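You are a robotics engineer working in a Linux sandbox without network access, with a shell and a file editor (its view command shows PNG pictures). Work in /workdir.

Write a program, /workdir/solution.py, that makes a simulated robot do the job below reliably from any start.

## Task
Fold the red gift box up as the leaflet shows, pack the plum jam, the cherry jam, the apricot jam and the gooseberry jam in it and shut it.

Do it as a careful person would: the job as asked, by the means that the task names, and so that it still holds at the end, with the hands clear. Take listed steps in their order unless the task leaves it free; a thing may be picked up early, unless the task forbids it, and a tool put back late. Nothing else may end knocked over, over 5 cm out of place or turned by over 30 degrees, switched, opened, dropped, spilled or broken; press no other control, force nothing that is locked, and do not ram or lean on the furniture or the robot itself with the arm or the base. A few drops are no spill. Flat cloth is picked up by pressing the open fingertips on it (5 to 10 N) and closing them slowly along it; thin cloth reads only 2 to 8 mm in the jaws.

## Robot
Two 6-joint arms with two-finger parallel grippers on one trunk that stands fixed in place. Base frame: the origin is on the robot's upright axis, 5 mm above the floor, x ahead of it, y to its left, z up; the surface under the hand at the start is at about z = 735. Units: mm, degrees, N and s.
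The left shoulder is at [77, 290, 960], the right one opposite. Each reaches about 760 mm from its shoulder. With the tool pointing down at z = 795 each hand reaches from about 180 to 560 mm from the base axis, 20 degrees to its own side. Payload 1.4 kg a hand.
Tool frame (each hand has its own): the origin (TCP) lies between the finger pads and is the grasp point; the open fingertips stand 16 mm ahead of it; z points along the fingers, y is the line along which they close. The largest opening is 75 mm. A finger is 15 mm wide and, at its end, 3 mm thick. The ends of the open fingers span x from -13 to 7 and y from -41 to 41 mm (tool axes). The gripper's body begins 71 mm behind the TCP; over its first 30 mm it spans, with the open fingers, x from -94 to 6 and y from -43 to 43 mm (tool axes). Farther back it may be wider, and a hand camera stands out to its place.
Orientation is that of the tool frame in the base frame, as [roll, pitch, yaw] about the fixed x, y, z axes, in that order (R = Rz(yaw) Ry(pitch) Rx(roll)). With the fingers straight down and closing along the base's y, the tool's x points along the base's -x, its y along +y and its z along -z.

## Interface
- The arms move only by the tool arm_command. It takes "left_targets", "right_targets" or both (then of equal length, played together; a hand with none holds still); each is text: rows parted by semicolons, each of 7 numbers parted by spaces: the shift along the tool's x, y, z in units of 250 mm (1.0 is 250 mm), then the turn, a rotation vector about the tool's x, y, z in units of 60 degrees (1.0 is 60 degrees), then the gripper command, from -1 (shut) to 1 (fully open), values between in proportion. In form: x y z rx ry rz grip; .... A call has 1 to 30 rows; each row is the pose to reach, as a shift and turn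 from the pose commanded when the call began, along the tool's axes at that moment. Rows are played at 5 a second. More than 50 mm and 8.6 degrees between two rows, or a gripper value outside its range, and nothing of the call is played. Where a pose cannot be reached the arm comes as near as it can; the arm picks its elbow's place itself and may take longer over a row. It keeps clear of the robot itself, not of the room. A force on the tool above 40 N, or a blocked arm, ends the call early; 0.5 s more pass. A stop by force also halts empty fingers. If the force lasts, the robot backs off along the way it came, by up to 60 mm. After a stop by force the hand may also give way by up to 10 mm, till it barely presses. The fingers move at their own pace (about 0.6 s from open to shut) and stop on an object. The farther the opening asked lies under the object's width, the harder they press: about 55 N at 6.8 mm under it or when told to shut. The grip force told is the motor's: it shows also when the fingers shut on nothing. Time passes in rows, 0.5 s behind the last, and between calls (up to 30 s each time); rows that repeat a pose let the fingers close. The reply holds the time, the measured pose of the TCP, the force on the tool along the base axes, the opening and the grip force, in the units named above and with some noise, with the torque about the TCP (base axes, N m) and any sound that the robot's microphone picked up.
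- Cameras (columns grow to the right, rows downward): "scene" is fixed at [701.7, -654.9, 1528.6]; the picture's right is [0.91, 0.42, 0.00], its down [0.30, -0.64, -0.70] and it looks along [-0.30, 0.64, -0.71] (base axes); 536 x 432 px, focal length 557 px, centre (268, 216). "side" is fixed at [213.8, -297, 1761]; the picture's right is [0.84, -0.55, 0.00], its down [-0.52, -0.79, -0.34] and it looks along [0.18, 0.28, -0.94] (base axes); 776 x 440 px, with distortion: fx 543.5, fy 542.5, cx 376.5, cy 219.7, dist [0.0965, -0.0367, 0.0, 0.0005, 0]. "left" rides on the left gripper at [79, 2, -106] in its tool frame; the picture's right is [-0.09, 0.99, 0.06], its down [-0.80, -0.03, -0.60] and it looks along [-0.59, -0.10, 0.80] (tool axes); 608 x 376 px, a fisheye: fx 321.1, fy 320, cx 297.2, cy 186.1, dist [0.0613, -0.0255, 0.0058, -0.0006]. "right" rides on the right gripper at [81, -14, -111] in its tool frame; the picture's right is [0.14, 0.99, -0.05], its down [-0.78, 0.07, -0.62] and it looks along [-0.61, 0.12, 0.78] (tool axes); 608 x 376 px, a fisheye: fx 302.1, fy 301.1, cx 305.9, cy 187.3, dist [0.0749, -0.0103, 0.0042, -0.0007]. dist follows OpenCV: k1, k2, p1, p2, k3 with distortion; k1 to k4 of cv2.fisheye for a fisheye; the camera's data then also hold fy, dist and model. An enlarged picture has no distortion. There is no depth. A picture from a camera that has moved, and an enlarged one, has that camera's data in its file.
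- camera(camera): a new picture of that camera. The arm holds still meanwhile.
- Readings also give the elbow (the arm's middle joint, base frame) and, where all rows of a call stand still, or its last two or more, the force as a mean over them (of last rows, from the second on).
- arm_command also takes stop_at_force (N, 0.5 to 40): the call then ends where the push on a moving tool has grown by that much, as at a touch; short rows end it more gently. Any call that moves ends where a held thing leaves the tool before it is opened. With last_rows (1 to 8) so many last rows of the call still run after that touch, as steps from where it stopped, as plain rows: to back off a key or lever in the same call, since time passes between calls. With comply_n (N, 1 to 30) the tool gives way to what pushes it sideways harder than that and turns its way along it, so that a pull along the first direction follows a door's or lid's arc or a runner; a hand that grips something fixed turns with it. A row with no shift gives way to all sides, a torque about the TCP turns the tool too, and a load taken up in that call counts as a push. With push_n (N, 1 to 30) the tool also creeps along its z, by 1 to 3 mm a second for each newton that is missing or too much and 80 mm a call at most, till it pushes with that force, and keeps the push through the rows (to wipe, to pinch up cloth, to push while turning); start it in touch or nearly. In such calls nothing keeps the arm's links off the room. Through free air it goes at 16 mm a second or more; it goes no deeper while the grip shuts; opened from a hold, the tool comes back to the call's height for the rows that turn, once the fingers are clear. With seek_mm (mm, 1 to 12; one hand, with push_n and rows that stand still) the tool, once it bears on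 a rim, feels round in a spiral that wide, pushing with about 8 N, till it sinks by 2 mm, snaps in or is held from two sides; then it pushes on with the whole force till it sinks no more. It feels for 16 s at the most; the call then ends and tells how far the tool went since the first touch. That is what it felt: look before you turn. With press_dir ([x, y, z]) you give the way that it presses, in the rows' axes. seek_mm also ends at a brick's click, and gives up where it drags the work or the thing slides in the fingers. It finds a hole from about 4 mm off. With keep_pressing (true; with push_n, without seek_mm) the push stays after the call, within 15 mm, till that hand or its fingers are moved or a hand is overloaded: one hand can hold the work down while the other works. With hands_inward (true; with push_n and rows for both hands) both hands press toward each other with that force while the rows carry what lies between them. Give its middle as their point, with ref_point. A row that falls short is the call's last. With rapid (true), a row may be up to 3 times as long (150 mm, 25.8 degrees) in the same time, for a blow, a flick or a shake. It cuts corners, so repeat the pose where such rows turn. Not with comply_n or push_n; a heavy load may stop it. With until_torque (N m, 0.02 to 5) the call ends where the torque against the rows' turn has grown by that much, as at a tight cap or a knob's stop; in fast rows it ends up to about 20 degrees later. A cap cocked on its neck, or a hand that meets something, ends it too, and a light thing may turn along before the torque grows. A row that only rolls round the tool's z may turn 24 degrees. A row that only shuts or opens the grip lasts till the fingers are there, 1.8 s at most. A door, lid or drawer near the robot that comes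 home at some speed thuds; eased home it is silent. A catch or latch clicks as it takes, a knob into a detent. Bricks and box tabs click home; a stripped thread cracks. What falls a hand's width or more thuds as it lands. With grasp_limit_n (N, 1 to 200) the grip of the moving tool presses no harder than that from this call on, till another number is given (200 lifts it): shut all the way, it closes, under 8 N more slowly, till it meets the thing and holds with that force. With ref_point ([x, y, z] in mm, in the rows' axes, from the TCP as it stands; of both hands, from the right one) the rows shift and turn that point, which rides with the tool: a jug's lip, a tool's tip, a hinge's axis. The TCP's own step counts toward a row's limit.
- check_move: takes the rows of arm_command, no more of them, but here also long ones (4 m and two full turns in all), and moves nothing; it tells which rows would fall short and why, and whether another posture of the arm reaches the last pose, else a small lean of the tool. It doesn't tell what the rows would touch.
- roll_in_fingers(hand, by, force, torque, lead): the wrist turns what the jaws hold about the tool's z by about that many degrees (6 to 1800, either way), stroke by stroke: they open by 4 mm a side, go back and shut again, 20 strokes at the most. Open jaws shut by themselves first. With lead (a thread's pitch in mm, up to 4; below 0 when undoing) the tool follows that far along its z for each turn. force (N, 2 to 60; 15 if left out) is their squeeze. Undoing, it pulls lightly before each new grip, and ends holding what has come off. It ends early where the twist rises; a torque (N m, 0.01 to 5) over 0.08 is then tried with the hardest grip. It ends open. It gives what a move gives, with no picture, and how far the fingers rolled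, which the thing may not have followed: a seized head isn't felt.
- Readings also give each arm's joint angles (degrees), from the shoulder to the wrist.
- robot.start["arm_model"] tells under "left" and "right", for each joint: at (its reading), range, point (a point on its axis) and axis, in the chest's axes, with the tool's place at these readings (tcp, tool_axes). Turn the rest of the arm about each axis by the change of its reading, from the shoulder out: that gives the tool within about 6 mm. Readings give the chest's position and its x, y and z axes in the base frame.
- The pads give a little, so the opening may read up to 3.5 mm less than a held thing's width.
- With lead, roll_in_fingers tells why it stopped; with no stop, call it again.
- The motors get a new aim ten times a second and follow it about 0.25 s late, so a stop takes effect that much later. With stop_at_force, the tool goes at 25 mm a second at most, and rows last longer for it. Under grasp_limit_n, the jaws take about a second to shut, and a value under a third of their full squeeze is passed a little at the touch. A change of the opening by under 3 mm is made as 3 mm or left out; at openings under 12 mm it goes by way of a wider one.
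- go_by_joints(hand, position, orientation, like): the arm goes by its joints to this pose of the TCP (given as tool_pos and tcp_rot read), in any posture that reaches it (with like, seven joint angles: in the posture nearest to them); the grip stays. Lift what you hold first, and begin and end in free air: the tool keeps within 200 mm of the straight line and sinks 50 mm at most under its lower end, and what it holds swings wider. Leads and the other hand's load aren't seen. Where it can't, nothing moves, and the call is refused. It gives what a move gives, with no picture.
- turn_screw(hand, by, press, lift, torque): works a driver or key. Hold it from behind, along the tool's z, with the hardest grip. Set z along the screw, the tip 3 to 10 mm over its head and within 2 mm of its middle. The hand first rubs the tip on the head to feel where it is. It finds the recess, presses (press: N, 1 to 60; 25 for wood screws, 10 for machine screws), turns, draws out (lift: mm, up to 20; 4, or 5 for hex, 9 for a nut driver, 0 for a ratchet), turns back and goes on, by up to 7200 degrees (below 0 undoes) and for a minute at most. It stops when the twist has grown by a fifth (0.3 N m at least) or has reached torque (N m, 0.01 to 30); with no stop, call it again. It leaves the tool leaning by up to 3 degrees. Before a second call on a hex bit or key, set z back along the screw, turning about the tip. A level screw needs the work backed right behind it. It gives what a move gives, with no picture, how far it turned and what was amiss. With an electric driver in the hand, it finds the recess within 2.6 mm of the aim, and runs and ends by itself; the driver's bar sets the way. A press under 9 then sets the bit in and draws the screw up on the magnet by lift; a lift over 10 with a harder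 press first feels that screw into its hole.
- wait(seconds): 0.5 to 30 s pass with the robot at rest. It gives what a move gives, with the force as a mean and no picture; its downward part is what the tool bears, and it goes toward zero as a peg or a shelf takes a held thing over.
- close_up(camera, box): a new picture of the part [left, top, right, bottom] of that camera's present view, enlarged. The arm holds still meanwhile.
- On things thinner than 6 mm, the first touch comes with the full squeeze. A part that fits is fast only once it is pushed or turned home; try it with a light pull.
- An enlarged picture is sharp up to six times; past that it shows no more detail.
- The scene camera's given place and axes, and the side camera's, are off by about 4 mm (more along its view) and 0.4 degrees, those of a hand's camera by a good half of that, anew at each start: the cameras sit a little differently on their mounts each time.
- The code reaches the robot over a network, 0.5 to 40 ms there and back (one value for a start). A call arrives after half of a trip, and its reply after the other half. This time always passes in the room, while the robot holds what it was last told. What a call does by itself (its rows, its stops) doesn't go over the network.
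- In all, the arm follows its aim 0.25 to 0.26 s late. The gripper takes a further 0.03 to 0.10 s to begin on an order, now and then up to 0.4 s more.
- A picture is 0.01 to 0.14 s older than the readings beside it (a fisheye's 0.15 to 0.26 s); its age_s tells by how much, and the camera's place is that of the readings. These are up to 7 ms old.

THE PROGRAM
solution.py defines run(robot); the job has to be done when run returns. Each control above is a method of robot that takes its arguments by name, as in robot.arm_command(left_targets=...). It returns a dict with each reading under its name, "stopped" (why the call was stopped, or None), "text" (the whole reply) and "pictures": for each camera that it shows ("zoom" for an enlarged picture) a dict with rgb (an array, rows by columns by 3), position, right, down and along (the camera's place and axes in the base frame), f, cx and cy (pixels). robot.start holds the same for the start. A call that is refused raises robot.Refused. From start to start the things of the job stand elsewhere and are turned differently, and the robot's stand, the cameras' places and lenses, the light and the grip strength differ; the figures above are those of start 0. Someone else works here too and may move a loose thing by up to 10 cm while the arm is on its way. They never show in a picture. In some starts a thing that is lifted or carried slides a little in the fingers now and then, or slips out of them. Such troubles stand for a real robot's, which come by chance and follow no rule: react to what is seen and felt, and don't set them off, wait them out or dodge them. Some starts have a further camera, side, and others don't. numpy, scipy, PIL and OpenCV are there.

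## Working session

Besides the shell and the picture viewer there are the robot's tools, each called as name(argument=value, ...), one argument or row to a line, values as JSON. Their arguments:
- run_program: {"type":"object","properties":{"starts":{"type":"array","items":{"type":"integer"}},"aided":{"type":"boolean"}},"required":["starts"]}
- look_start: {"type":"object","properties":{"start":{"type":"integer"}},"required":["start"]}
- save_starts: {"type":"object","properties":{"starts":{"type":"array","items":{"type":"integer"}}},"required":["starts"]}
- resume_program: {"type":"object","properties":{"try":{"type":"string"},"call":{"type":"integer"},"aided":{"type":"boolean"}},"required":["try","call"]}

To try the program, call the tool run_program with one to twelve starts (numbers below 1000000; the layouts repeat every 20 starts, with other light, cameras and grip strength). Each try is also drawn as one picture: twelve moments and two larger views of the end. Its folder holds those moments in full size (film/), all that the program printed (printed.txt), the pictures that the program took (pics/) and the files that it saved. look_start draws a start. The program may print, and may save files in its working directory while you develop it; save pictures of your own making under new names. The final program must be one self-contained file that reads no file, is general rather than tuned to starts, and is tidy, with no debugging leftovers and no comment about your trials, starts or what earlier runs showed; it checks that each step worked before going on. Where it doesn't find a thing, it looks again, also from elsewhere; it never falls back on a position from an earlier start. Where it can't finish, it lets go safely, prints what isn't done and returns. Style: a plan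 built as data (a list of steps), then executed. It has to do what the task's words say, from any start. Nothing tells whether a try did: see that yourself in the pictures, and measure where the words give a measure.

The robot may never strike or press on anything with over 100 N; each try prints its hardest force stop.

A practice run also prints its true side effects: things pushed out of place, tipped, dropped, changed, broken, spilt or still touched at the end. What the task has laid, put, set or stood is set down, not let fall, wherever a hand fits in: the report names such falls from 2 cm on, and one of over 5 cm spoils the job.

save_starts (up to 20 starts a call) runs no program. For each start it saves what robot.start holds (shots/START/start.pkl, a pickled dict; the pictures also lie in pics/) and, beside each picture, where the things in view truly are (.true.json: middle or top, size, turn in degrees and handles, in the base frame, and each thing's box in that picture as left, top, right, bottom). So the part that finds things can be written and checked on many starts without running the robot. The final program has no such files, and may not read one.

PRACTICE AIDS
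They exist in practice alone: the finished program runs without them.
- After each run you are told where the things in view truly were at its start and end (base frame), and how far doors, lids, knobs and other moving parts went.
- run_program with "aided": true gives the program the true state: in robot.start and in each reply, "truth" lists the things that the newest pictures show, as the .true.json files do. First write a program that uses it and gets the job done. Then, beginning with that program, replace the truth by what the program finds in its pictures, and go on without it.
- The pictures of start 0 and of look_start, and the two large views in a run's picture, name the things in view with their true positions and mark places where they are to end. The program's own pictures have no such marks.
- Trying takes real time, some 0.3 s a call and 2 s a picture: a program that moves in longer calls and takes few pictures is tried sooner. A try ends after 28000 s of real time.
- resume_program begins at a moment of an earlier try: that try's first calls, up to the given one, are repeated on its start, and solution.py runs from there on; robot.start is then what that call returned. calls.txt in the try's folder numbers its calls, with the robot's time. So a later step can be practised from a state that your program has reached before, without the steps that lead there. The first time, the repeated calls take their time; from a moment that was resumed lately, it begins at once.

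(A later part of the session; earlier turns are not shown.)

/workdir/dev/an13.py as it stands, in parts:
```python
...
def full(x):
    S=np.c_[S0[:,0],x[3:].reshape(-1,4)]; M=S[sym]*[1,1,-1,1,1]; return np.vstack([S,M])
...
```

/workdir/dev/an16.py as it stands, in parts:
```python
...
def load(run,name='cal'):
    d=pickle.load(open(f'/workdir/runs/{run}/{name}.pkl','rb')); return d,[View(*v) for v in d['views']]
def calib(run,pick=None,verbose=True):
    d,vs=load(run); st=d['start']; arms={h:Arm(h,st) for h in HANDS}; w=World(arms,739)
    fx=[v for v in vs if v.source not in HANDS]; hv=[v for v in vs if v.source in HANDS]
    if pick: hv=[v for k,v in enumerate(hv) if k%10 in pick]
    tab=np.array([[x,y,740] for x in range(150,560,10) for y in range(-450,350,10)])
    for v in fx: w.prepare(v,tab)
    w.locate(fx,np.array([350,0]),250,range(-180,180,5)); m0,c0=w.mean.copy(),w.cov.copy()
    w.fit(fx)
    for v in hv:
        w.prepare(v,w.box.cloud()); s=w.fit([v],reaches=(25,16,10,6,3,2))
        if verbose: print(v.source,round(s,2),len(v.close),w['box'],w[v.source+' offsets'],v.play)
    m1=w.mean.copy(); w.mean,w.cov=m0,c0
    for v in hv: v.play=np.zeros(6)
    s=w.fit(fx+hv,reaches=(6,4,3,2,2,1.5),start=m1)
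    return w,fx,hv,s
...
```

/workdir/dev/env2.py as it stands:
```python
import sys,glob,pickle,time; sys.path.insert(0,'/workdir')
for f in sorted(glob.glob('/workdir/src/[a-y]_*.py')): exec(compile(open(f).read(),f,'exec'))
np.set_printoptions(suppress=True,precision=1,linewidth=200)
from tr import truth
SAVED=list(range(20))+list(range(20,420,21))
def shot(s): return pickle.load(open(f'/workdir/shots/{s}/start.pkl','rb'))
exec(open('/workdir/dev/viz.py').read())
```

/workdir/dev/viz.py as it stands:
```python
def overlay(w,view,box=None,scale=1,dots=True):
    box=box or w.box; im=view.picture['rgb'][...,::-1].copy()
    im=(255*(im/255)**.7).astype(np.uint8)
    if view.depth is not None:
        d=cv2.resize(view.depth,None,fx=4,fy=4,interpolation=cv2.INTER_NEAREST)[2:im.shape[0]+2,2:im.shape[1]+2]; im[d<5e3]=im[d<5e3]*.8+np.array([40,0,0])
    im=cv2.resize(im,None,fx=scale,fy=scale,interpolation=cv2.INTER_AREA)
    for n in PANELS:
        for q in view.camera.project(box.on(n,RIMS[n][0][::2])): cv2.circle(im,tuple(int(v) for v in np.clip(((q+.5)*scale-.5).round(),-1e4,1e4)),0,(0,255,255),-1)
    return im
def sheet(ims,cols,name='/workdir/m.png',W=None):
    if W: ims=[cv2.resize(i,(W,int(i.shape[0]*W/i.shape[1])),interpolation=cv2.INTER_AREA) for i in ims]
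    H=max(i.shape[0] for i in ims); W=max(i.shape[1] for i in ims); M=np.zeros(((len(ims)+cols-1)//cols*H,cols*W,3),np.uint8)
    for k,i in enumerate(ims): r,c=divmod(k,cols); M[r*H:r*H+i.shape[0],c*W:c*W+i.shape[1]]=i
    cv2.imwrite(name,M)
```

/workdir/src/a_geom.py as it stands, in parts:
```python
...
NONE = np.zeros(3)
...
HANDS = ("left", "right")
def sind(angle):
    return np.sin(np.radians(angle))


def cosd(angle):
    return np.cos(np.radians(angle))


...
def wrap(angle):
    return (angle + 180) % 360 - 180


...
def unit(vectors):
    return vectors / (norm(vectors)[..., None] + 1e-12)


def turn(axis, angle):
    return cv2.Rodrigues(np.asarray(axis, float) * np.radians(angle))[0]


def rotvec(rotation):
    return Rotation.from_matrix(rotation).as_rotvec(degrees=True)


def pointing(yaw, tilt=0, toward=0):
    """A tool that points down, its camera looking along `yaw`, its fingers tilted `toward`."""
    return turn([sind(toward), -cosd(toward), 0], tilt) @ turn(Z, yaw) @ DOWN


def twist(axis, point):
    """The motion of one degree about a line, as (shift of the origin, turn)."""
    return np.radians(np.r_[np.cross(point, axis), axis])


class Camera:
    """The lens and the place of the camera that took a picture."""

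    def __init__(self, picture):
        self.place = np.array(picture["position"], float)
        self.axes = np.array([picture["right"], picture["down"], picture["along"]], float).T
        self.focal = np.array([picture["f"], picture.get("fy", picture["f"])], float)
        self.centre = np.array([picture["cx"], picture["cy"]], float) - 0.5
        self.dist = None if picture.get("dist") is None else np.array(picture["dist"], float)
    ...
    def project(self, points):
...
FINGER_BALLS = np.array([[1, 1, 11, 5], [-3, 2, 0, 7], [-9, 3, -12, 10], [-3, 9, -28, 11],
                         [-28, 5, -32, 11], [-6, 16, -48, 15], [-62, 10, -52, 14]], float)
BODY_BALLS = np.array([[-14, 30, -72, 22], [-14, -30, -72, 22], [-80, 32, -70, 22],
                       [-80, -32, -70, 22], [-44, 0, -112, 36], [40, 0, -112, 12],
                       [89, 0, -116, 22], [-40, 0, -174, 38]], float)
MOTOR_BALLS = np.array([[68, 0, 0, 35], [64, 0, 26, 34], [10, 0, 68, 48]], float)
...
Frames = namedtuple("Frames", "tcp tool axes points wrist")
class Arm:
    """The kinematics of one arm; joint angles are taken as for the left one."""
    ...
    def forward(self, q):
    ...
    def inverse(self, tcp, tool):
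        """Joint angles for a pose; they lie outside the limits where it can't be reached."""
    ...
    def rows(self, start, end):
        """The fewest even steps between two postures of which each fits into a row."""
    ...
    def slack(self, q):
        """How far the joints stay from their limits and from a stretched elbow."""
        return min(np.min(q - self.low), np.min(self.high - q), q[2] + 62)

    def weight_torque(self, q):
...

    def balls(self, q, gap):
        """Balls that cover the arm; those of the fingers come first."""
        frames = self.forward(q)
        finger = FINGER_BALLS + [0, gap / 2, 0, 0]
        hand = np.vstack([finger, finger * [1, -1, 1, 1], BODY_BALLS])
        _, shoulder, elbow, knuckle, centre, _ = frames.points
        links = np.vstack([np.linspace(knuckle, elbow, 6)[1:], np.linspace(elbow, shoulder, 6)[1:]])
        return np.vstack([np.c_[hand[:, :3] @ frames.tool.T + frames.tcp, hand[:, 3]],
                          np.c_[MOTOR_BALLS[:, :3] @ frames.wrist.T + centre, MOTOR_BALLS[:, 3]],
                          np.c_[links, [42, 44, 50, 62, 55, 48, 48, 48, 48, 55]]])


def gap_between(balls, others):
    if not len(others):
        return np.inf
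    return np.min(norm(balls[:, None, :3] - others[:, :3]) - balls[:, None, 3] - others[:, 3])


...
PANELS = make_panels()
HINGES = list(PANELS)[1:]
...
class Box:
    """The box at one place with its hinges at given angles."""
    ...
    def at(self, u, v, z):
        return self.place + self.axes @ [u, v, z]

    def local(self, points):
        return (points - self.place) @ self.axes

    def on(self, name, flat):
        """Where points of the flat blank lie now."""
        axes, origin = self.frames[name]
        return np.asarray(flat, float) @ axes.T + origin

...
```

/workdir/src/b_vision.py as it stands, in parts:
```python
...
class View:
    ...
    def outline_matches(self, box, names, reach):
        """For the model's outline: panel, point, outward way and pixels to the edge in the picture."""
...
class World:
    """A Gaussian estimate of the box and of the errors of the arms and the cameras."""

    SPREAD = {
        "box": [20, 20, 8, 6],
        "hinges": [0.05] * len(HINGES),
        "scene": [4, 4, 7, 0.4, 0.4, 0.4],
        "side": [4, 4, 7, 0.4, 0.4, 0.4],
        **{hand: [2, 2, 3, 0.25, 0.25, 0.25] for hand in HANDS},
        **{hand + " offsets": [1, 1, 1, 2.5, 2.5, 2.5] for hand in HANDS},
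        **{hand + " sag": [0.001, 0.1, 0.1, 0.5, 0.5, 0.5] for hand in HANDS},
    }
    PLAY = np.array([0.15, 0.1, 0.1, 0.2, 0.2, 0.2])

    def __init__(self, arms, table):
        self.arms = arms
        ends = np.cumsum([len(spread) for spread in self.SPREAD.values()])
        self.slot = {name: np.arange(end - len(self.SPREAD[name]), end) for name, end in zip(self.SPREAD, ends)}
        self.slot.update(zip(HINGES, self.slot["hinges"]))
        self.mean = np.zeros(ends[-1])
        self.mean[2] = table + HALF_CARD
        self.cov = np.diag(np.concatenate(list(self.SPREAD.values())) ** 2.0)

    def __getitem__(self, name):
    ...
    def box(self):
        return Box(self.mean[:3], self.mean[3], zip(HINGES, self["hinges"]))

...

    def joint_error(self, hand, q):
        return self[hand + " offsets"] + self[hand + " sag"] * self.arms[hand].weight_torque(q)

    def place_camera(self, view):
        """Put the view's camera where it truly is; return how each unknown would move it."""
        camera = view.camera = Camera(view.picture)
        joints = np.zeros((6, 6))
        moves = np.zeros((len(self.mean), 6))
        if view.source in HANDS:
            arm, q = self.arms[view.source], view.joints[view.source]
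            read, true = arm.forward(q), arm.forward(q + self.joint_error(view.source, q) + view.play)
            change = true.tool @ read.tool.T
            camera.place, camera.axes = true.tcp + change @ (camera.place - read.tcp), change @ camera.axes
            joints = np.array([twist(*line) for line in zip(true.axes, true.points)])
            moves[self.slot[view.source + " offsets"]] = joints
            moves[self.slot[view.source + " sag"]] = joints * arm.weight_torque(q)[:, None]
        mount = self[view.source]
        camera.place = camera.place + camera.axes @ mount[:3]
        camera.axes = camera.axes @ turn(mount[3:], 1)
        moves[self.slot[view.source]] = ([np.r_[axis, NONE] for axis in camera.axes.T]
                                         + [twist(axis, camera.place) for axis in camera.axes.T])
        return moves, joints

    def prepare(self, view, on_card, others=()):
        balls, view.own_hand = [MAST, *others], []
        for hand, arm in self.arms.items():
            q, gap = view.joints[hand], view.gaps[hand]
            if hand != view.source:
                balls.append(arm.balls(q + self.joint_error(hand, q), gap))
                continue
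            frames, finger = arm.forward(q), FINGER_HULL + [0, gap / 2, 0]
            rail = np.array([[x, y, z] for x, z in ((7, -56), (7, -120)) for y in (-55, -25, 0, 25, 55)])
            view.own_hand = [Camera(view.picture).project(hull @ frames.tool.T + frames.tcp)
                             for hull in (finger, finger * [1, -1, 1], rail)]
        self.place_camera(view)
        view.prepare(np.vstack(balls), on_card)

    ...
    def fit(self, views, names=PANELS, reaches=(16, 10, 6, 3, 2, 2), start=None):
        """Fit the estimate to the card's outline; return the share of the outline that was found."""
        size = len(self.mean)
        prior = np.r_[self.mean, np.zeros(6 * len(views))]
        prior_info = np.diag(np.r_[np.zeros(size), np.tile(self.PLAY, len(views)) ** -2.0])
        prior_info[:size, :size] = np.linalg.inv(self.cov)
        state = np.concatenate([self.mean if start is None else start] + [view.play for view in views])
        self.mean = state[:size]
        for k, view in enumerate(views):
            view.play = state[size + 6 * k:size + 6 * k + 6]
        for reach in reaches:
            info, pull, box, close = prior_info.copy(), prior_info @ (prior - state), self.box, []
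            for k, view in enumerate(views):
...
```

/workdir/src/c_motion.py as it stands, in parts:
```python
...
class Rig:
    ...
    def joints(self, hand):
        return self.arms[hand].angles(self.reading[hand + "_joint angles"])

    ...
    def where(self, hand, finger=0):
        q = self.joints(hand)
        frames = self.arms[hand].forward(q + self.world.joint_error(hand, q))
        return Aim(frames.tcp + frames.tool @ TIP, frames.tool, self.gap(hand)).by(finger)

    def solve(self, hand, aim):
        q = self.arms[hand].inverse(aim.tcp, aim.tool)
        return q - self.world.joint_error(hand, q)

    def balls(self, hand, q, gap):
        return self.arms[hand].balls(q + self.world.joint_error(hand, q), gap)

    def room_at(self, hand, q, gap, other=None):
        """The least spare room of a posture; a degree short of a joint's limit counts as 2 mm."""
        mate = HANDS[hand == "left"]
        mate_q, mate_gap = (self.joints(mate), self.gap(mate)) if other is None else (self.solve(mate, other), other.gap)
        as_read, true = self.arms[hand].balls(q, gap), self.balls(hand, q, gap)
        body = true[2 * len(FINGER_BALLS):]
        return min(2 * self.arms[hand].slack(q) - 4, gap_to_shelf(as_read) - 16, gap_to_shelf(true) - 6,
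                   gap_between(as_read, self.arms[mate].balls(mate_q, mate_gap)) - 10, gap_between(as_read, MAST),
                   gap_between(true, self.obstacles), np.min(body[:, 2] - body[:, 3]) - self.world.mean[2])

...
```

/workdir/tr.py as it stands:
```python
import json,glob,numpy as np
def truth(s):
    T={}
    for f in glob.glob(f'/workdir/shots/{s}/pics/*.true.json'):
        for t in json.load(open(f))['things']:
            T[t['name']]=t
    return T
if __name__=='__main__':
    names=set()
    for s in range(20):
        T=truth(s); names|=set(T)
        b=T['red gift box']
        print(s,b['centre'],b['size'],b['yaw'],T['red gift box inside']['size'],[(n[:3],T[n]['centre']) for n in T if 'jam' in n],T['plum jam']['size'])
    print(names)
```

run_program(
  starts=[14,9],
  aided=true,
)

```text
start 14: the program ran to its end; ended at 106 s after 67 calls; force stops 0; side effects: none; picture: runs/027_start14/film.png
truly, at the start (base frame, mm): red gift box middle [258.0, 101.0, 735.0], turned 176.0 degrees; plum jam middle [521.0, 6.0, 763.0], turned 99.0 degrees; red gift box inside top [257.0, 100.0, 737.0], turned 176.0 degrees; cherry jam middle [492.0, 224.0, 763.0], turned 63.0 degrees; apricot jam middle [514.0, 139.0, 763.0], turned -86.0 degrees; gooseberry jam middle [504.0, 81.0, 763.0], turned -111.0 degrees; red gift box inner wall middle [269.0, 260.0, 735.0], turned to -0.0 degrees (shut 90.0, open 0.0); red gift box wall top middle [267.0, 232.0, 735.0], turned to -0.0 degrees (shut 90.0, open 0.0); red gift box front wall middle [265.0, 203.0, 735.0], turned to -0.0 degrees (shut 90.0, open 0.0); red gift box lid middle [243.0, -98.0, 735.0], turned to 0.0 degrees (shut 90.0, open 0.0); red gift box left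 front ear middle [382.0, 195.0, 735.0], turned to -0.0 degrees (shut 90.0, open 0.0); red gift box back wall middle [250.0, -1.0, 735.0], turned to -0.0 degrees (shut 90.0, open 0.0); red gift box left lid wing middle [349.0, -108.0, 735.0], turned to 0.0 degrees (shut 90.0, open 0.0); red gift box left back ear middle [367.0, -9.0, 735.0], turned to 0.0 degrees (shut 90.0, open 0.0); red gift box right lid wing middle [137.0, -93.0, 735.0], turned to 0.0 degrees (shut 90.0, open 0.0); red gift box lid flap middle [237.0, -190.0, 735.0], turned to 0.0 degrees (shut 90.0, open 0.0)
truly, at the end (base frame, mm): red gift box middle [258.0, 101.0, 735.0], turned 176.0 degrees; plum jam middle [521.0, 6.0, 763.0], turned 99.0 degrees; red gift box inside top [257.0, 100.0, 737.0], turned 176.0 degrees; cherry jam middle [492.0, 224.0, 763.0], turned 63.0 degrees; apricot jam middle [514.0, 139.0, 763.0], turned -86.0 degrees; gooseberry jam middle [504.0, 81.0, 763.0], turned -111.0 degrees; red gift box inner wall middle [269.0, 260.0, 735.0], turned to -0.0 degrees (shut 90.0, open 0.0); red gift box wall top middle [267.0, 232.0, 735.0], turned to -0.0 degrees (shut 90.0, open 0.0); red gift box front wall middle [265.0, 203.0, 735.0], turned to -0.0 degrees (shut 90.0, open 0.0); red gift box left front ear middle [382.0, 195.0, 735.0], turned to -0.0 degrees (shut 90.0, open 0.0); red gift box lid flap middle [237.0, -190.0, 735.0], turned to 0.0 degrees (shut 90.0, open 0.0); red gift box right front ear middle [148.0, 212.0, 735.0], turned to -0.0 degrees (shut 90.0, open 0.0); red gift box left lid wing middle [349.0, -108.0, 735.0], turned to 0.0 degrees (shut 90.0, open 0.0); red gift box left side middle [374.0, 93.0, 735.0], turned to 0.0 degrees (shut 90.0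, open 0.0); red gift box lid middle [243.0, -98.0, 735.0], turned to 0.0 degrees (shut 90.0, open 0.0); red gift box right side middle [141.0, 110.0, 735.0], turned to 0.0 degrees (shut 90.0, open 0.0)
truly, parts that move: red gift box inner wall turns from 90 (shut) to 0 (open) degrees: -0 at the start, -0 to -0 on the way, -0 at the end; red gift box wall top turns from 90 (shut) to 0 (open) degrees: -0 at the start, -0 to -0 on the way, -0 at the end; red gift box front wall turns from 90 (shut) to 0 (open) degrees: -0 at the start, -0 to -0 on the way, -0 at the end; red gift box lid turns from 90 (shut) to 0 (open) degrees: 0 at the start, 0 to 0 on the way, 0 at the end; red gift box left front ear turns from 90 (shut) to 0 (open) degrees: -0 at the start, -0 to -0 on the way, -0 at the end; red gift box back wall turns from 90 (shut) to 0 (open) degrees: -0 at the start, -0 to -0 on the way, -0 at the end; red gift box left lid wing turns from 90 (shut) to 0 (open) degrees: 0 at the start, 0 to 0 on the way, 0 at the end; red gift box left back ear turns from 90 (shut) to 0 (open) degrees: 0 at the start, 0 to 0 on the way, 0 at the end
the left camera can't be brought into view
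77.66325640678406

start 9: the program ran to its end; ended at 110 s after 70 calls; force stops 0; side effects: none; picture: runs/027_start9/film.png
truly, at the start (base frame, mm): red gift box middle [355.0, -14.0, 748.0], turned 133.0 degrees; plum jam middle [538.0, -191.0, 776.0], turned -179.0 degrees; red gift box inside top [353.0, -16.0, 749.0], turned 133.0 degrees; cherry jam middle [535.0, -124.0, 776.0], turned 28.0 degrees; apricot jam middle [494.0, -259.0, 776.0], turned -74.0 degrees; gooseberry jam middle [559.0, -54.0, 776.0], turned -47.0 degrees; red gift box left lid wing middle [281.0, -231.0, 748.0], turned to 0.0 degrees (shut 90.0, open 0.0); red gift box left back ear middle [361.0, -169.0, 748.0], turned to 0.0 degrees (shut 90.0, open 0.0); red gift box lid middle [210.0, -151.0, 748.0], turned to -0.0 degrees (shut 90.0, open 0.0); red gift box right side middle [274.0, 71.0, 748.0], turned to 0.0 degrees (shut 90.0, open 0.0); red gift box right back ear middle [200.0, 1.0, 748.0], turned to 0.0 degrees (shut 90.0, open 0.0); red gift box back wall middle [280.0, -85.0, 748.0], turned to -0.0 degrees (shut 90.0, open 0.0); red gift box lid flap middle [142.0, -215.0, 748.0], turned to 0.0 degrees (shut 90.0, open 0.0); red gift box left side middle [435.0, -100.0, 748.0], turned to -0.0 degrees (shut 90.0, open 0.0); red gift box right front ear middle [349.0, 141.0, 748.0], turned to -0.0 degrees (shut 90.0, open 0.0); red gift box front wall middle [429.0, 56.0, 748.0], turned to -0.0 degrees (shut 90.0, open 0.0)
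truly, at the end (base frame, mm): red gift box middle [355.0, -14.0, 748.0], turned 133.0 degrees; plum jam middle [538.0, -191.0, 776.0], turned -179.0 degrees; red gift box inside top [353.0, -16.0, 749.0], turned 133.0 degrees; cherry jam middle [535.0, -124.0, 776.0], turned 28.0 degrees; apricot jam middle [494.0, -259.0, 776.0], turned -74.0 degrees; gooseberry jam middle [559.0, -54.0, 776.0], turned -47.0 degrees; red gift box left lid wing middle [281.0, -231.0, 748.0], turned to 0.0 degrees (shut 90.0, open 0.0); red gift box lid flap middle [142.0, -215.0, 748.0], turned to 0.0 degrees (shut 90.0, open 0.0); red gift box left back ear middle [361.0, -169.0, 748.0], turned to 0.0 degrees (shut 90.0, open 0.0); red gift box lid middle [210.0, -151.0, 748.0], turned to -0.0 degrees (shut 90.0, open 0.0); red gift box right front ear middle [349.0, 141.0, 748.0], turned to -0.0 degrees (shut 90.0, open 0.0); red gift box back wall middle [280.0, -85.0, 748.0], turned to -0.0 degrees (shut 90.0, open 0.0); jam board middle [536.0, -163.0, 751.0], turned -107.0 degrees; red gift box left side middle [435.0, -100.0, 748.0], turned to -0.0 degrees (shut 90.0, open 0.0); red gift box right side middle [274.0, 71.0, 748.0], turned to 0.0 degrees (shut 90.0, open 0.0); red gift box right lid wing middle [134.0, -76.0, 748.0], turned to 0.0 degrees (shut 90.0, open 0.0)
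truly, parts that move: red gift box left lid wing turns from 90 (shut) to 0 (open) degrees: 0 at the start, 0 to 0 on the way, 0 at the end; red gift box left back ear turns from 90 (shut) to 0 (open) degrees: 0 at the start, 0 to 0 on the way, 0 at the end; red gift box lid turns from 90 (shut) to 0 (open) degrees: -0 at the start, -0 to -0 on the way, -0 at the end; red gift box right side turns from 90 (shut) to 0 (open) degrees: 0 at the start, 0 to 0 on the way, 0 at the end; red gift box right back ear turns from 90 (shut) to 0 (open) degrees: 0 at the start, 0 to 0 on the way, 0 at the end; red gift box back wall turns from 90 (shut) to 0 (open) degrees: -0 at the start, -0 to -0 on the way, -0 at the end; red gift box lid flap turns from 90 (shut) to 0 (open) degrees: 0 at the start, 0 to 0 on the way, 0 at the end; red gift box left side turns from 90 (shut) to 0 (open) degrees: -0 at the start, -0 to -0 on the way, -0 at the end
79.38079905509949
```

```bash
cd /workdir && cat > dev/an19.py <<'E'
__name__='x'
exec(open('/workdir/dev/an16.py').read())
from scipy.optimize import least_squares
MID={'red gift box':(0,0),'red gift box lid':(0,-199.3),'red gift box back wall':(0,-102.2),'red gift box front wall':(0,102.05),'red gift box wall top':(0,130.9),'red gift box inner wall':(0,159),'red gift box lid flap':(0,-292.4),'red gift box left side':(117.1,0),'red gift box right side':(-117.1,0)}
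def truebox(s):
    T=truth(s); P=[(MID[n],T[n]['centre']) for n in MID if n in T]
    f=lambda x:np.concatenate([x[:2]+turn(Z,x[2])[:2,:2]@a-np.array(b[:2]) for a,b in P])
    r=least_squares(f,[*T['red gift box']['centre'][:2],wrap(T['red gift box']['yaw']-180)])
    return np.array([r.x[0],r.x[1],(T['red gift box']['centre'][2]+np.sum(T['red gift box']['foot_top_z']))/3,r.x[2]])
out=[]
for run,s in(('026_start16',16),('027_start14',14),('027_start9',9)):
    w,fx,hv,sc=calib(run,verbose=False); tb=truebox(s); print(run,sc,w['box'],tb,w['left offsets'],w['right offsets'])
    b=w.box; R=turn(Z,tb[3]-b.yaw); B=Box(tb[:3],tb[3],b.angles); L=[]
    for v in hv:
        v.camera.place=tb[:3]+R@(v.camera.place-b.place); v.camera.axes=R@v.camera.axes
        for it in range(4):
            p,pts,way,miss,scale=v.outline_matches(B,PANELS,2); here=v.camera.project(pts)
            slope=np.stack([np.sum((v.camera.project(pts+e*.1)-here)*way,1)*10 for e in(X,Y,Z)],1); rows=-np.c_[slope,np.cross(pts-v.camera.place,slope)]
            wt=np.nan_to_num(1/(1+(miss/.5)**2))/.45**2; H=rows.T@(rows*wt[:,None]); d=np.linalg.solve(H,rows.T@np.nan_to_num(miss*wt))
            v.camera.place=v.camera.place+d[:3]; v.camera.axes=turn(np.degrees(d[3:]),1)@v.camera.axes
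        c0=Camera(v.picture); e=np.r_[v.camera.place-c0.place,np.radians(rotvec(v.camera.axes@c0.axes.T))]
        L.append(dict(h=v.source,q=v.joints[v.source],e=e,H=H,place=c0.place,axes=c0.axes))
    out.append((s,L))
pickle.dump(out,open('dev/poses.pkl','wb'))
E
python3 dev/an19.py; cat > dev/an20.py <<'E'
exec(open('/workdir/dev/env2.py').read())
from scipy.optimize import minimize
from scipy.linalg import block_diag
D=pickle.load(open('dev/poses.pkl','rb')); G=[]
for s,L in D:
  st=shot(s)
  for h in HANDS:
    arm=Arm(h,st); V=[v for v in L if v['h']==h]; J={}; own={}
    for v in V:
        q=v['q']; f=arm.forward(q); c=v['place']; rot=lambda a,p:np.radians(np.r_[np.cross(a,c-p),a]); sh=lambda a:np.r_[a,0,0,0]
        j=np.array([rot(a,p) for a,p in zip(f.axes,f.points)]); tq=arm.weight_torque(q)
        P=f.points
        d=dict(off_big=j[:3],off_small=j[3:],sag_big=j[:3]*tq[:3,None],sag_small=j[3:]*tq[3:,None],mount_t=[sh(a) for a in np.eye(3)],mount_r=[rot(a,c) for a in np.eye(3)],
          foot_t=[sh(a) for a in np.eye(3)],foot_r=[rot(a,arm.foot) for a in(X,Y)],gain=j*np.radians(q)[:,None],ecc=np.vstack([j*sind(q)[:,None],j*cosd(q)[:,None]]),
          link=[sh(unit(P[2]-P[1])),sh(unit(P[3]-P[2])),sh(unit(P[4]-P[3]))],tool_t=[sh(a) for a in f.tool.T],tool_r=[rot(a,f.tcp) for a in f.tool.T],
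          skew=[rot(unit(P[2]-P[1]),P[1]),rot(unit(P[3]-P[2]),P[2]),rot(np.cross(f.axes[1],Z),P[1]),rot(f.wrist[:,2],P[3])],
          lean=[rot(f.axes[1],arm.foot-100*Z)*tq[1]])
        d['mount_t']=[sh(a) for a in v['axes'].T]; d['mount_r']=[rot(a,c) for a in v['axes'].T]
        for k in d: J.setdefault(k,[]).append(np.array(d[k]).T)
        own.setdefault('play_big',[]).append(j[:3].T); own.setdefault('play_small',[]).append(j[3:].T)
    J={k:np.vstack(a) for k,a in J.items()}; J.update({k:block_diag(*a) for k,a in own.items()})
    G.append((J,np.concatenate([v['e'] for v in V]),block_diag(*[np.linalg.inv(v['H']) for v in V]),s,h))
keys=list(G[0][0]); KK=[{k:J[k]@J[k].T for k in keys} for J,*_ in G]
def nll(x):
    t=0
    for K,(J,e,C,*_) in zip(KK,G):
        S=C*np.exp(2*x[-1])+sum(np.exp(2*a)*K[k] for a,k in zip(x,keys)); t+=e@np.linalg.solve(S,e)+np.linalg.slogdet(S)[1]
    return t/2
r=minimize(nll,np.full(len(keys)+1,-1.),method='L-BFGS-B',bounds=[(-6,3)]*(len(keys)+1),options=dict(eps=1e-4))
for i,k in enumerate(keys+['noise']):
    x=r.x.copy(); x[i]=-8; print(k,round(np.exp(r.x[i]),3),'gain',round(nll(x)-r.fun,1))
np.set_printoptions(precision=2)
for K,(J,e,C,s,h) in zip(KK,G):
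    S=C*np.exp(2*r.x[-1])+sum(np.exp(2*a)*K[k] for a,k in zip(r.x,keys)); al=np.linalg.solve(S,e)
    print(s,h,*[f'{k}{np.exp(2*a)*J[k].T@al}' for a,k in zip(r.x,keys) if a>-3.5 and 'play' not in k and k!='ecc'])
E
python3 dev/an20.py
```

```text
026_start16 0.9935327405012127 [383.7 -38.2 737.3  -2.7] [386.3 -30.9 736.3  -1.5] [ 1.4 -1.   0.3 -1.6  0.4  2.8] [ 1.   0.3 -0.3  2.4 -2.  -0.9]
027_start14 0.9900826446280991 [244.4 105.5 734.7  -2.3] [257.6 101.2 735.3  -4.1] [-2.9  0.   0.   4.6 -1.4  1.3] [-1.7 -0.7  0.9 -0.6 -1.5 -2.2]
027_start9 0.9823383084577114 [361.3 -16.1 747.2 -47.7] [354.7 -14.3 747.7 -46.7] [ 1.5 -0.9  0.7 -3.7  2.   0.3] [ 2.2  0.6 -1.   1.4  1.7 -0. ]
off_big 0.306 gain 17.1
off_small 2.179 gain 825.7
sag_big 0.002 gain -0.0
sag_small 0.331 gain 4.1
mount_t 0.91 gain 29.5
mount_r 0.002 gain -0.0
foot_t 7.781 gain 767.0
foot_r 0.524 gain 61.3
gain 0.002 gain -0.0
ecc 0.04 gain 0.2
link 0.727 gain 0.4
tool_t 0.058 gain -0.0
tool_r 0.161 gain 34.7
skew 0.056 gain 0.0
lean 0.009 gain 0.0
play_big 0.126 gain 142.4
play_small 0.107 gain 130.3
noise 1.24 gain 44323.7
16 left off_big[ 0.06  0.16 -0.13] off_small[-1.62  0.03  2.68] sag_small[0.19 0.01 0.01] mount_t[-0.45 -0.04 -0.44] foot_t[-7.72  2.37  0.93] foot_r[ 0.51 -0.16] link[ 0.49 -0.09 -0.11] tool_t[ 0. -0. -0.] tool_r[-0.19 -0.22 -0.  ] skew[-0.  0. -0. -0.]
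16 right off_big[-0.45 -0.05 -0.12] off_small[ 2.7  -1.69 -1.16] sag_small[ 0.27 -0.06  0.01] mount_t[-1.57  0.12  0.96] foot_t[10.56 -0.41 -4.85] foot_r[-0.3  -0.26] link[-0.06 -0.2  -0.05] tool_t[-0.   -0.01  0.  ] tool_r[-0.05  0.08  0.04] skew[ 0.02 -0.01 -0.02  0.  ]
14 left off_big[-0.16 -0.1   0.17] off_small[ 5.16 -1.49  2.26] sag_small[ 0.36  0.18 -0.02] mount_t[-0.03  0.33 -0.06] foot_t[24.34  2.3  -4.77] foot_r[-0.08 -0.43] link[ 0.43 -0.65 -0.21] tool_t[-0. -0. -0.] tool_r[-0.01 -0.2  -0.01] skew[ 0.04 -0.02 -0.    0.03]
14 right off_big[-0.08  0.02  0.09] off_small[-0.03 -1.05 -2.44] sag_small[0.29 0.02 0.01] mount_t[-0.73 -1.53 -1.43] foot_t[-0.44 -1.77 -0.91] foot_r[-0.47 -0.65] link[ 0.15 -0.27 -0.18] tool_t[ 0.01 -0.   -0.  ] tool_r[0.17 0.01 0.03] skew[ 0.   -0.01 -0.02 -0.01]
9 left off_big[0.39 0.11 0.14] off_small[-3.52  1.34  0.42] sag_small[ 0.14 -0.17 -0.02] mount_t[-0.3  -0.55  0.5 ] foot_t[-13.88  -2.19   0.17] foot_r[ 0.54 -0.55] link[ 0.11 -0.79 -0.09] tool_t[ 0. -0.  0.] tool_r[-0.26 -0.    0.01] skew[-0.   -0.    0.01  0.  ]
9 right off_big[0.54 0.33 0.03] off_small[ 1.09  2.51 -0.68] sag_small[ 0.41 -0.02  0.05] mount_t[ 0.17  0.8  -0.22] foot_t[ 3.63 -4.99 -1.43] foot_r[-0.63 -0.84] link[ 0.46  0.03 -0.39] tool_t[-0.  0. -0.] tool_r[-0.17  0.1  -0.  ] skew[-0.01  0.01 -0.01 -0.03]
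```

```bash
cd /workdir && python3 - <<'E'
p='src/a_geom.py'; s=open(p).read()
old=s[s.index("    def balls(self, q, gap):"):s.index("def gap_between")]
s=s.replace(old,'''
def arm_balls(frames, gap):
    """Balls that cover an arm; those of the fingers come first."""
    finger = FINGER_BALLS + [0, gap / 2, 0, 0]
    hand = np.vstack([finger, finger * [1, -1, 1, 1], BODY_BALLS])
    _, shoulder, elbow, knuckle, centre, _ = frames.points
    links = np.vstack([np.linspace(knuckle, elbow, 6)[1:], np.linspace(elbow, shoulder, 6)[1:]])
    return np.vstack([np.c_[hand[:, :3] @ frames.tool.T + frames.tcp, hand[:, 3]],
                      np.c_[MOTOR_BALLS[:, :3] @ frames.wrist.T + centre, MOTOR_BALLS[:, 3]],
                      np.c_[links, [42, 44, 50, 62, 55, 48, 48, 48, 48, 55]]])


''')
open(p,'w').write(s)
p='src/b_vision.py'; s=open(p).read()
s=s.replace('''        **{hand: [2, 2, 3, 0.25, 0.25, 0.25] for hand in HANDS},
        **{hand + " offsets": [1, 1, 1, 2.5, 2.5, 2.5] for hand in HANDS},
        **{hand + " sag": [0.001, 0.1, 0.1, 0.5, 0.5, 0.5] for hand in HANDS},
    }
    PLAY = np.array([0.15, 0.1, 0.1, 0.2, 0.2, 0.2])
''','''        **{hand: [1.5, 1.5, 2, 0.25, 0.25, 0.25] for hand in HANDS},
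        **{hand + " joints": [0.3, 0.3, 0.3, 2.5, 2.5, 2.5] for hand in HANDS},
        **{hand + " foot": [15, 15, 15, 0.6, 0.6, 0.3] for hand in HANDS},
    }
    PLAY = 0.13
    SAG = np.array([0, 0, 0, 0.33, 0.33, 0.33])  # degrees per N m that the motors don't see
''')
s=s.replace('''        self.cov = np.diag(np.concatenate(list(self.SPREAD.values())) ** 2.0)
''','''        info = np.diag(np.concatenate(list(self.SPREAD.values())) ** -2.0)
        for hand in HANDS:  # an arm's errors nearly cancel at the fingers
            frames = self.frames(hand, np.zeros(6))
            moves = self.arm_moves(hand, frames)
            shifts = (moves[:, :3] + np.cross(moves[:, 3:], frames.tcp)) / 4
            info += shifts @ shifts.T
        self.cov = np.linalg.inv(info)
''')
old=s[s.index("    def joint_error("):s.index("        mount = self[view.source]")]
s=s.replace(old,'''    def joint_error(self, hand, q):
        return self[hand + " joints"] + self.SAG * self.arms[hand].weight_torque(q)

    def frames(self, hand, q):
        """Where an arm truly is when its joints read so."""
        arm, (shift, tilt) = self.arms[hand], self[hand + " foot"].reshape(2, 3)
        tcp, tool, axes, points, wrist = arm.forward(q + self.joint_error(hand, q))
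        tilt = turn(tilt, 1)
        shift = shift + arm.foot - tilt @ arm.foot
        return Frames(tilt @ tcp + shift, tilt @ tool, axes @ tilt.T, points @ tilt.T + shift, tilt @ wrist)

    def joints_for(self, hand, tcp, tool):
        arm, (shift, tilt) = self.arms[hand], self[hand + " foot"].reshape(2, 3)
        back = turn(tilt, -1)
        q = arm.inverse(back @ (tcp - shift - arm.foot) + arm.foot, back @ tool)
        return q - self.joint_error(hand, q)

    def arm_moves(self, hand, frames):
        """How each unknown would move a hand."""
        moves = np.zeros((len(self.mean), 6))
        moves[self.slot[hand + " joints"]] = [twist(*line) for line in zip(frames.axes, frames.points)]
        moves[self.slot[hand + " foot"]] = free_moves(np.eye(3), frames.points[0])
        return moves

    def place_camera(self, view):
        """Put the view's camera where it truly is; return how each unknown would move it."""
        camera = view.camera = Camera(view.picture)
        moves, joints = np.zeros((len(self.mean), 6)), np.zeros((6, 6))
        if view.source in HANDS:
            q = view.joints[view.source]
            read, true = self.arms[view.source].forward(q), self.frames(view.source, q + view.play)
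            change = true.tool @ read.tool.T
            camera.place, camera.axes = true.tcp + change @ (camera.place - read.tcp), change @ camera.axes
            moves = self.arm_moves(view.source, true)
            joints = moves[self.slot[view.source + " joints"]]
''')
s=s.replace('''([np.r_[axis, NONE] for axis in camera.axes.T]
                                         + [twist(axis, camera.place) for axis in camera.axes.T])''','free_moves(camera.axes, camera.place)')
s=s.replace("arm.balls(q + self.joint_error(hand, q), gap)","arm_balls(self.frames(hand, q), gap)")
s=s.replace("np.tile(self.PLAY, len(views)) ** -2.0","np.full(6 * len(views), self.PLAY**-2)")
open(p,'w').write(s)
p='src/a_geom.py'; s=open(p).read()
s=s.replace('''class Camera:''','''def free_moves(axes, point):
    return [np.r_[axis, NONE] for axis in axes.T] + [twist(axis, point) for axis in axes.T]


class Camera:''')
open(p,'w').write(s)
p='src/c_motion.py'; s=open(p).read()
s=s.replace('''        q = self.joints(hand)
        frames = self.arms[hand].forward(q + self.world.joint_error(hand, q))
''','''        frames = self.world.frames(hand, self.joints(hand))
''')
s=s.replace('''        q = self.arms[hand].inverse(aim.tcp, aim.tool)
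        return q - self.world.joint_error(hand, q)
''','''        return self.world.joints_for(hand, aim.tcp, aim.tool)
''')
s=s.replace("return self.arms[hand].balls(q + self.world.joint_error(hand, q), gap)","return arm_balls(self.world.frames(hand, q), gap)")
s=s.replace("self.arms[hand].balls(q, gap)","arm_balls(self.arms[hand].forward(q), gap)")
s=s.replace("self.arms[mate].balls(mate_q, mate_gap)","arm_balls(self.arms[mate].forward(mate_q), mate_gap)")
open(p,'w').write(s)
E
sed -i "s/' offsets'/' joints'/; s/left offsets/left joints/; s/right offsets/right joints/" dev/an16.py dev/an19.py
cat > dev/an21.py <<'E'
__name__='x'
exec(open('/workdir/dev/an16.py').read())
for run,tb in(('026_start16',[386.3,-30.9,736.3,-1.5]),('027_start9',[354.7,-14.3,747.7,-46.7]),('027_start14',[257.6,101.2,735.3,-4.1])):
    W,fx,hv,sc=calib(run,verbose=False); print(run,sc,W['box']-tb)
    if '14' in run: continue
    for pick in([0],[1,4],[0,1,4],[1,2,4],[1,2,4,3],[1,2,4,5],[0,1,2,4,5],[0,1,2,4,5,6]):
        w,*_=calib(run,pick,False); E=[]
        for h in HANDS:
            for u,v,yaw,tilt,tw in itertools.product((-110,110),(-130,130),(-90,0,90),(0,35),(0,90,-90)):
                q=w.joints_for(h,w.box.at(u,v,20),pointing(yaw,tilt,tw))
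                if w.arms[h].slack(q)>0: E.append(W.box.local(W.frames(h,q).tcp)-[u,v,20])
        print(pick,len(E),np.sqrt(np.mean(np.square(E),0)),np.abs(E).max(0))
E
python3 dev/an21.py
```

```text
026_start16 0.9940888707704851 [-0.4  2.9 -0.3  0.1]
[0] 77 [1.3 2.5 1.6] [2.4 3.7 4. ]
[1, 4] 77 [0.7 0.7 0.7] [2.1 1.6 1.5]
[0, 1, 4] 77 [1.1 0.8 0.6] [1.9 1.9 1.5]
[1, 2, 4] 77 [0.5 0.4 0.6] [1.2 0.9 1.3]
[1, 2, 4, 3] 77 [0.2 0.5 0.2] [0.5 1.1 0.4]
[1, 2, 4, 5] 77 [0.4 0.2 0.2] [0.9 0.4 0.6]
[0, 1, 2, 4, 5] 77 [0.2 0.3 0.3] [0.5 0.5 0.6]
[0, 1, 2, 4, 5, 6] 77 [0.4 0.2 0.3] [0.6 0.4 0.6]
027_start9 0.9871665827881227 [ 1.1  2.8 -2.   0.2]
[0] 73 [4.1 2.9 2.3] [7.4 4.9 5.4]
[1, 4] 72 [1.2 0.8 1.5] [2.5 1.4 3.4]
[0, 1, 4] 72 [1.4 0.9 1.3] [2.8 1.4 2.9]
[1, 2, 4] 72 [0.8 1.1 1. ] [1.6 2.2 2. ]
[1, 2, 4, 3] 72 [0.9 0.7 0.7] [2.4 1.5 1.7]
[1, 2, 4, 5] 72 [0.3 0.4 0.7] [1.1 0.8 1.6]
[0, 1, 2, 4, 5] 72 [0.4 0.3 0.8] [1.1 0.5 1.7]
[0, 1, 2, 4, 5, 6] 72 [0.1 0.2 0.3] [0.2 0.5 0.7]
027_start14 0.9686304514154552 [ 0.4  2.1 -0.4  0.1]
```

```bash
cd /workdir && cat > dev/an22.py <<'E'
exec(open('/workdir/dev/env2.py').read())
ims=[]
for s in range(20):
    T={}
    for k in SAVED:
        if k%20==s: T={**truth(k),**T}
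    b=T['red gift box']; B=Box(b['centre'],b['yaw']-180,{n:0 for n in HINGES})
    im=np.full((270,330,3),255,np.uint8); P=lambda p:np.round(np.c_[165-np.array(p)[:,1]/3-20,270-(np.array(p)[:,0])/3]).astype(np.int32)
    cv2.fillPoly(im,[P([[160,420],[160,-420],[0,-420],[0,420]])],(200,200,200))
    for n in PANELS: cv2.polylines(im,[P(B.on(n,np.c_[PANELS[n].outline,np.zeros(len(PANELS[n].outline))]))],True,(0,0,200))
    for n,t in T.items():
        if n.endswith('jam'): cv2.circle(im,tuple(int(x) for x in P([t['centre']])[0]),7,(0,120,0))
        elif not n.startswith('red') and 'centre' in t and 'size' in t:
            c=np.array([[1,1,0],[1,-1,0],[-1,-1,0],[-1,1,0]])*t['size']/2@turn(Z,t['yaw']).T+t['centre']; cv2.polylines(im,[P(c)],True,(150,0,0))
            if s<3: print(s,n,t['centre'],t['size'],t['yaw'])
    cv2.putText(im,str(s),(5,20),0,.6,(0,0,0)); cv2.rectangle(im,(0,0),(329,269),(0,0,0)); ims.append(im)
sheet(ims,5,W=280)
for k in(0,20,1,41,2,62): print(k,[truth(k)[n]['centre'][:2] for n in ('red gift box','plum jam','cherry jam','apricot jam','gooseberry jam')],truth(k)['red gift box']['yaw'])
E
python3 dev/an22.py
```

```text
1 jam board [526.0, -69.0, 741.0] [309.0, 69.0, 8.0] -95.0
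0 [[324.0, 86.0], [549.0, 5.0], [508.0, -134.0], [525.0, -67.0], [574.0, 80.0]] 172.0
20 [[324.0, 86.0], [549.0, 5.0], [508.0, -134.0], [525.0, -67.0], [574.0, 80.0]] 172.0
1 [[309.0, -135.0], [514.0, -102.0], [527.0, -22.0], [500.0, -177.0], [527.0, 50.0]] -174.0
41 [[309.0, -135.0], [514.0, -102.0], [527.0, -22.0], [500.0, -177.0], [527.0, 50.0]] -174.0
2 [[430.0, -27.0], [665.0, 123.0], [643.0, 38.0], [658.0, -33.0], [662.0, -141.0]] 171.0
62 [[430.0, -27.0], [665.0, 123.0], [643.0, 38.0], [658.0, -33.0], [662.0, -140.0]] 171.0
```

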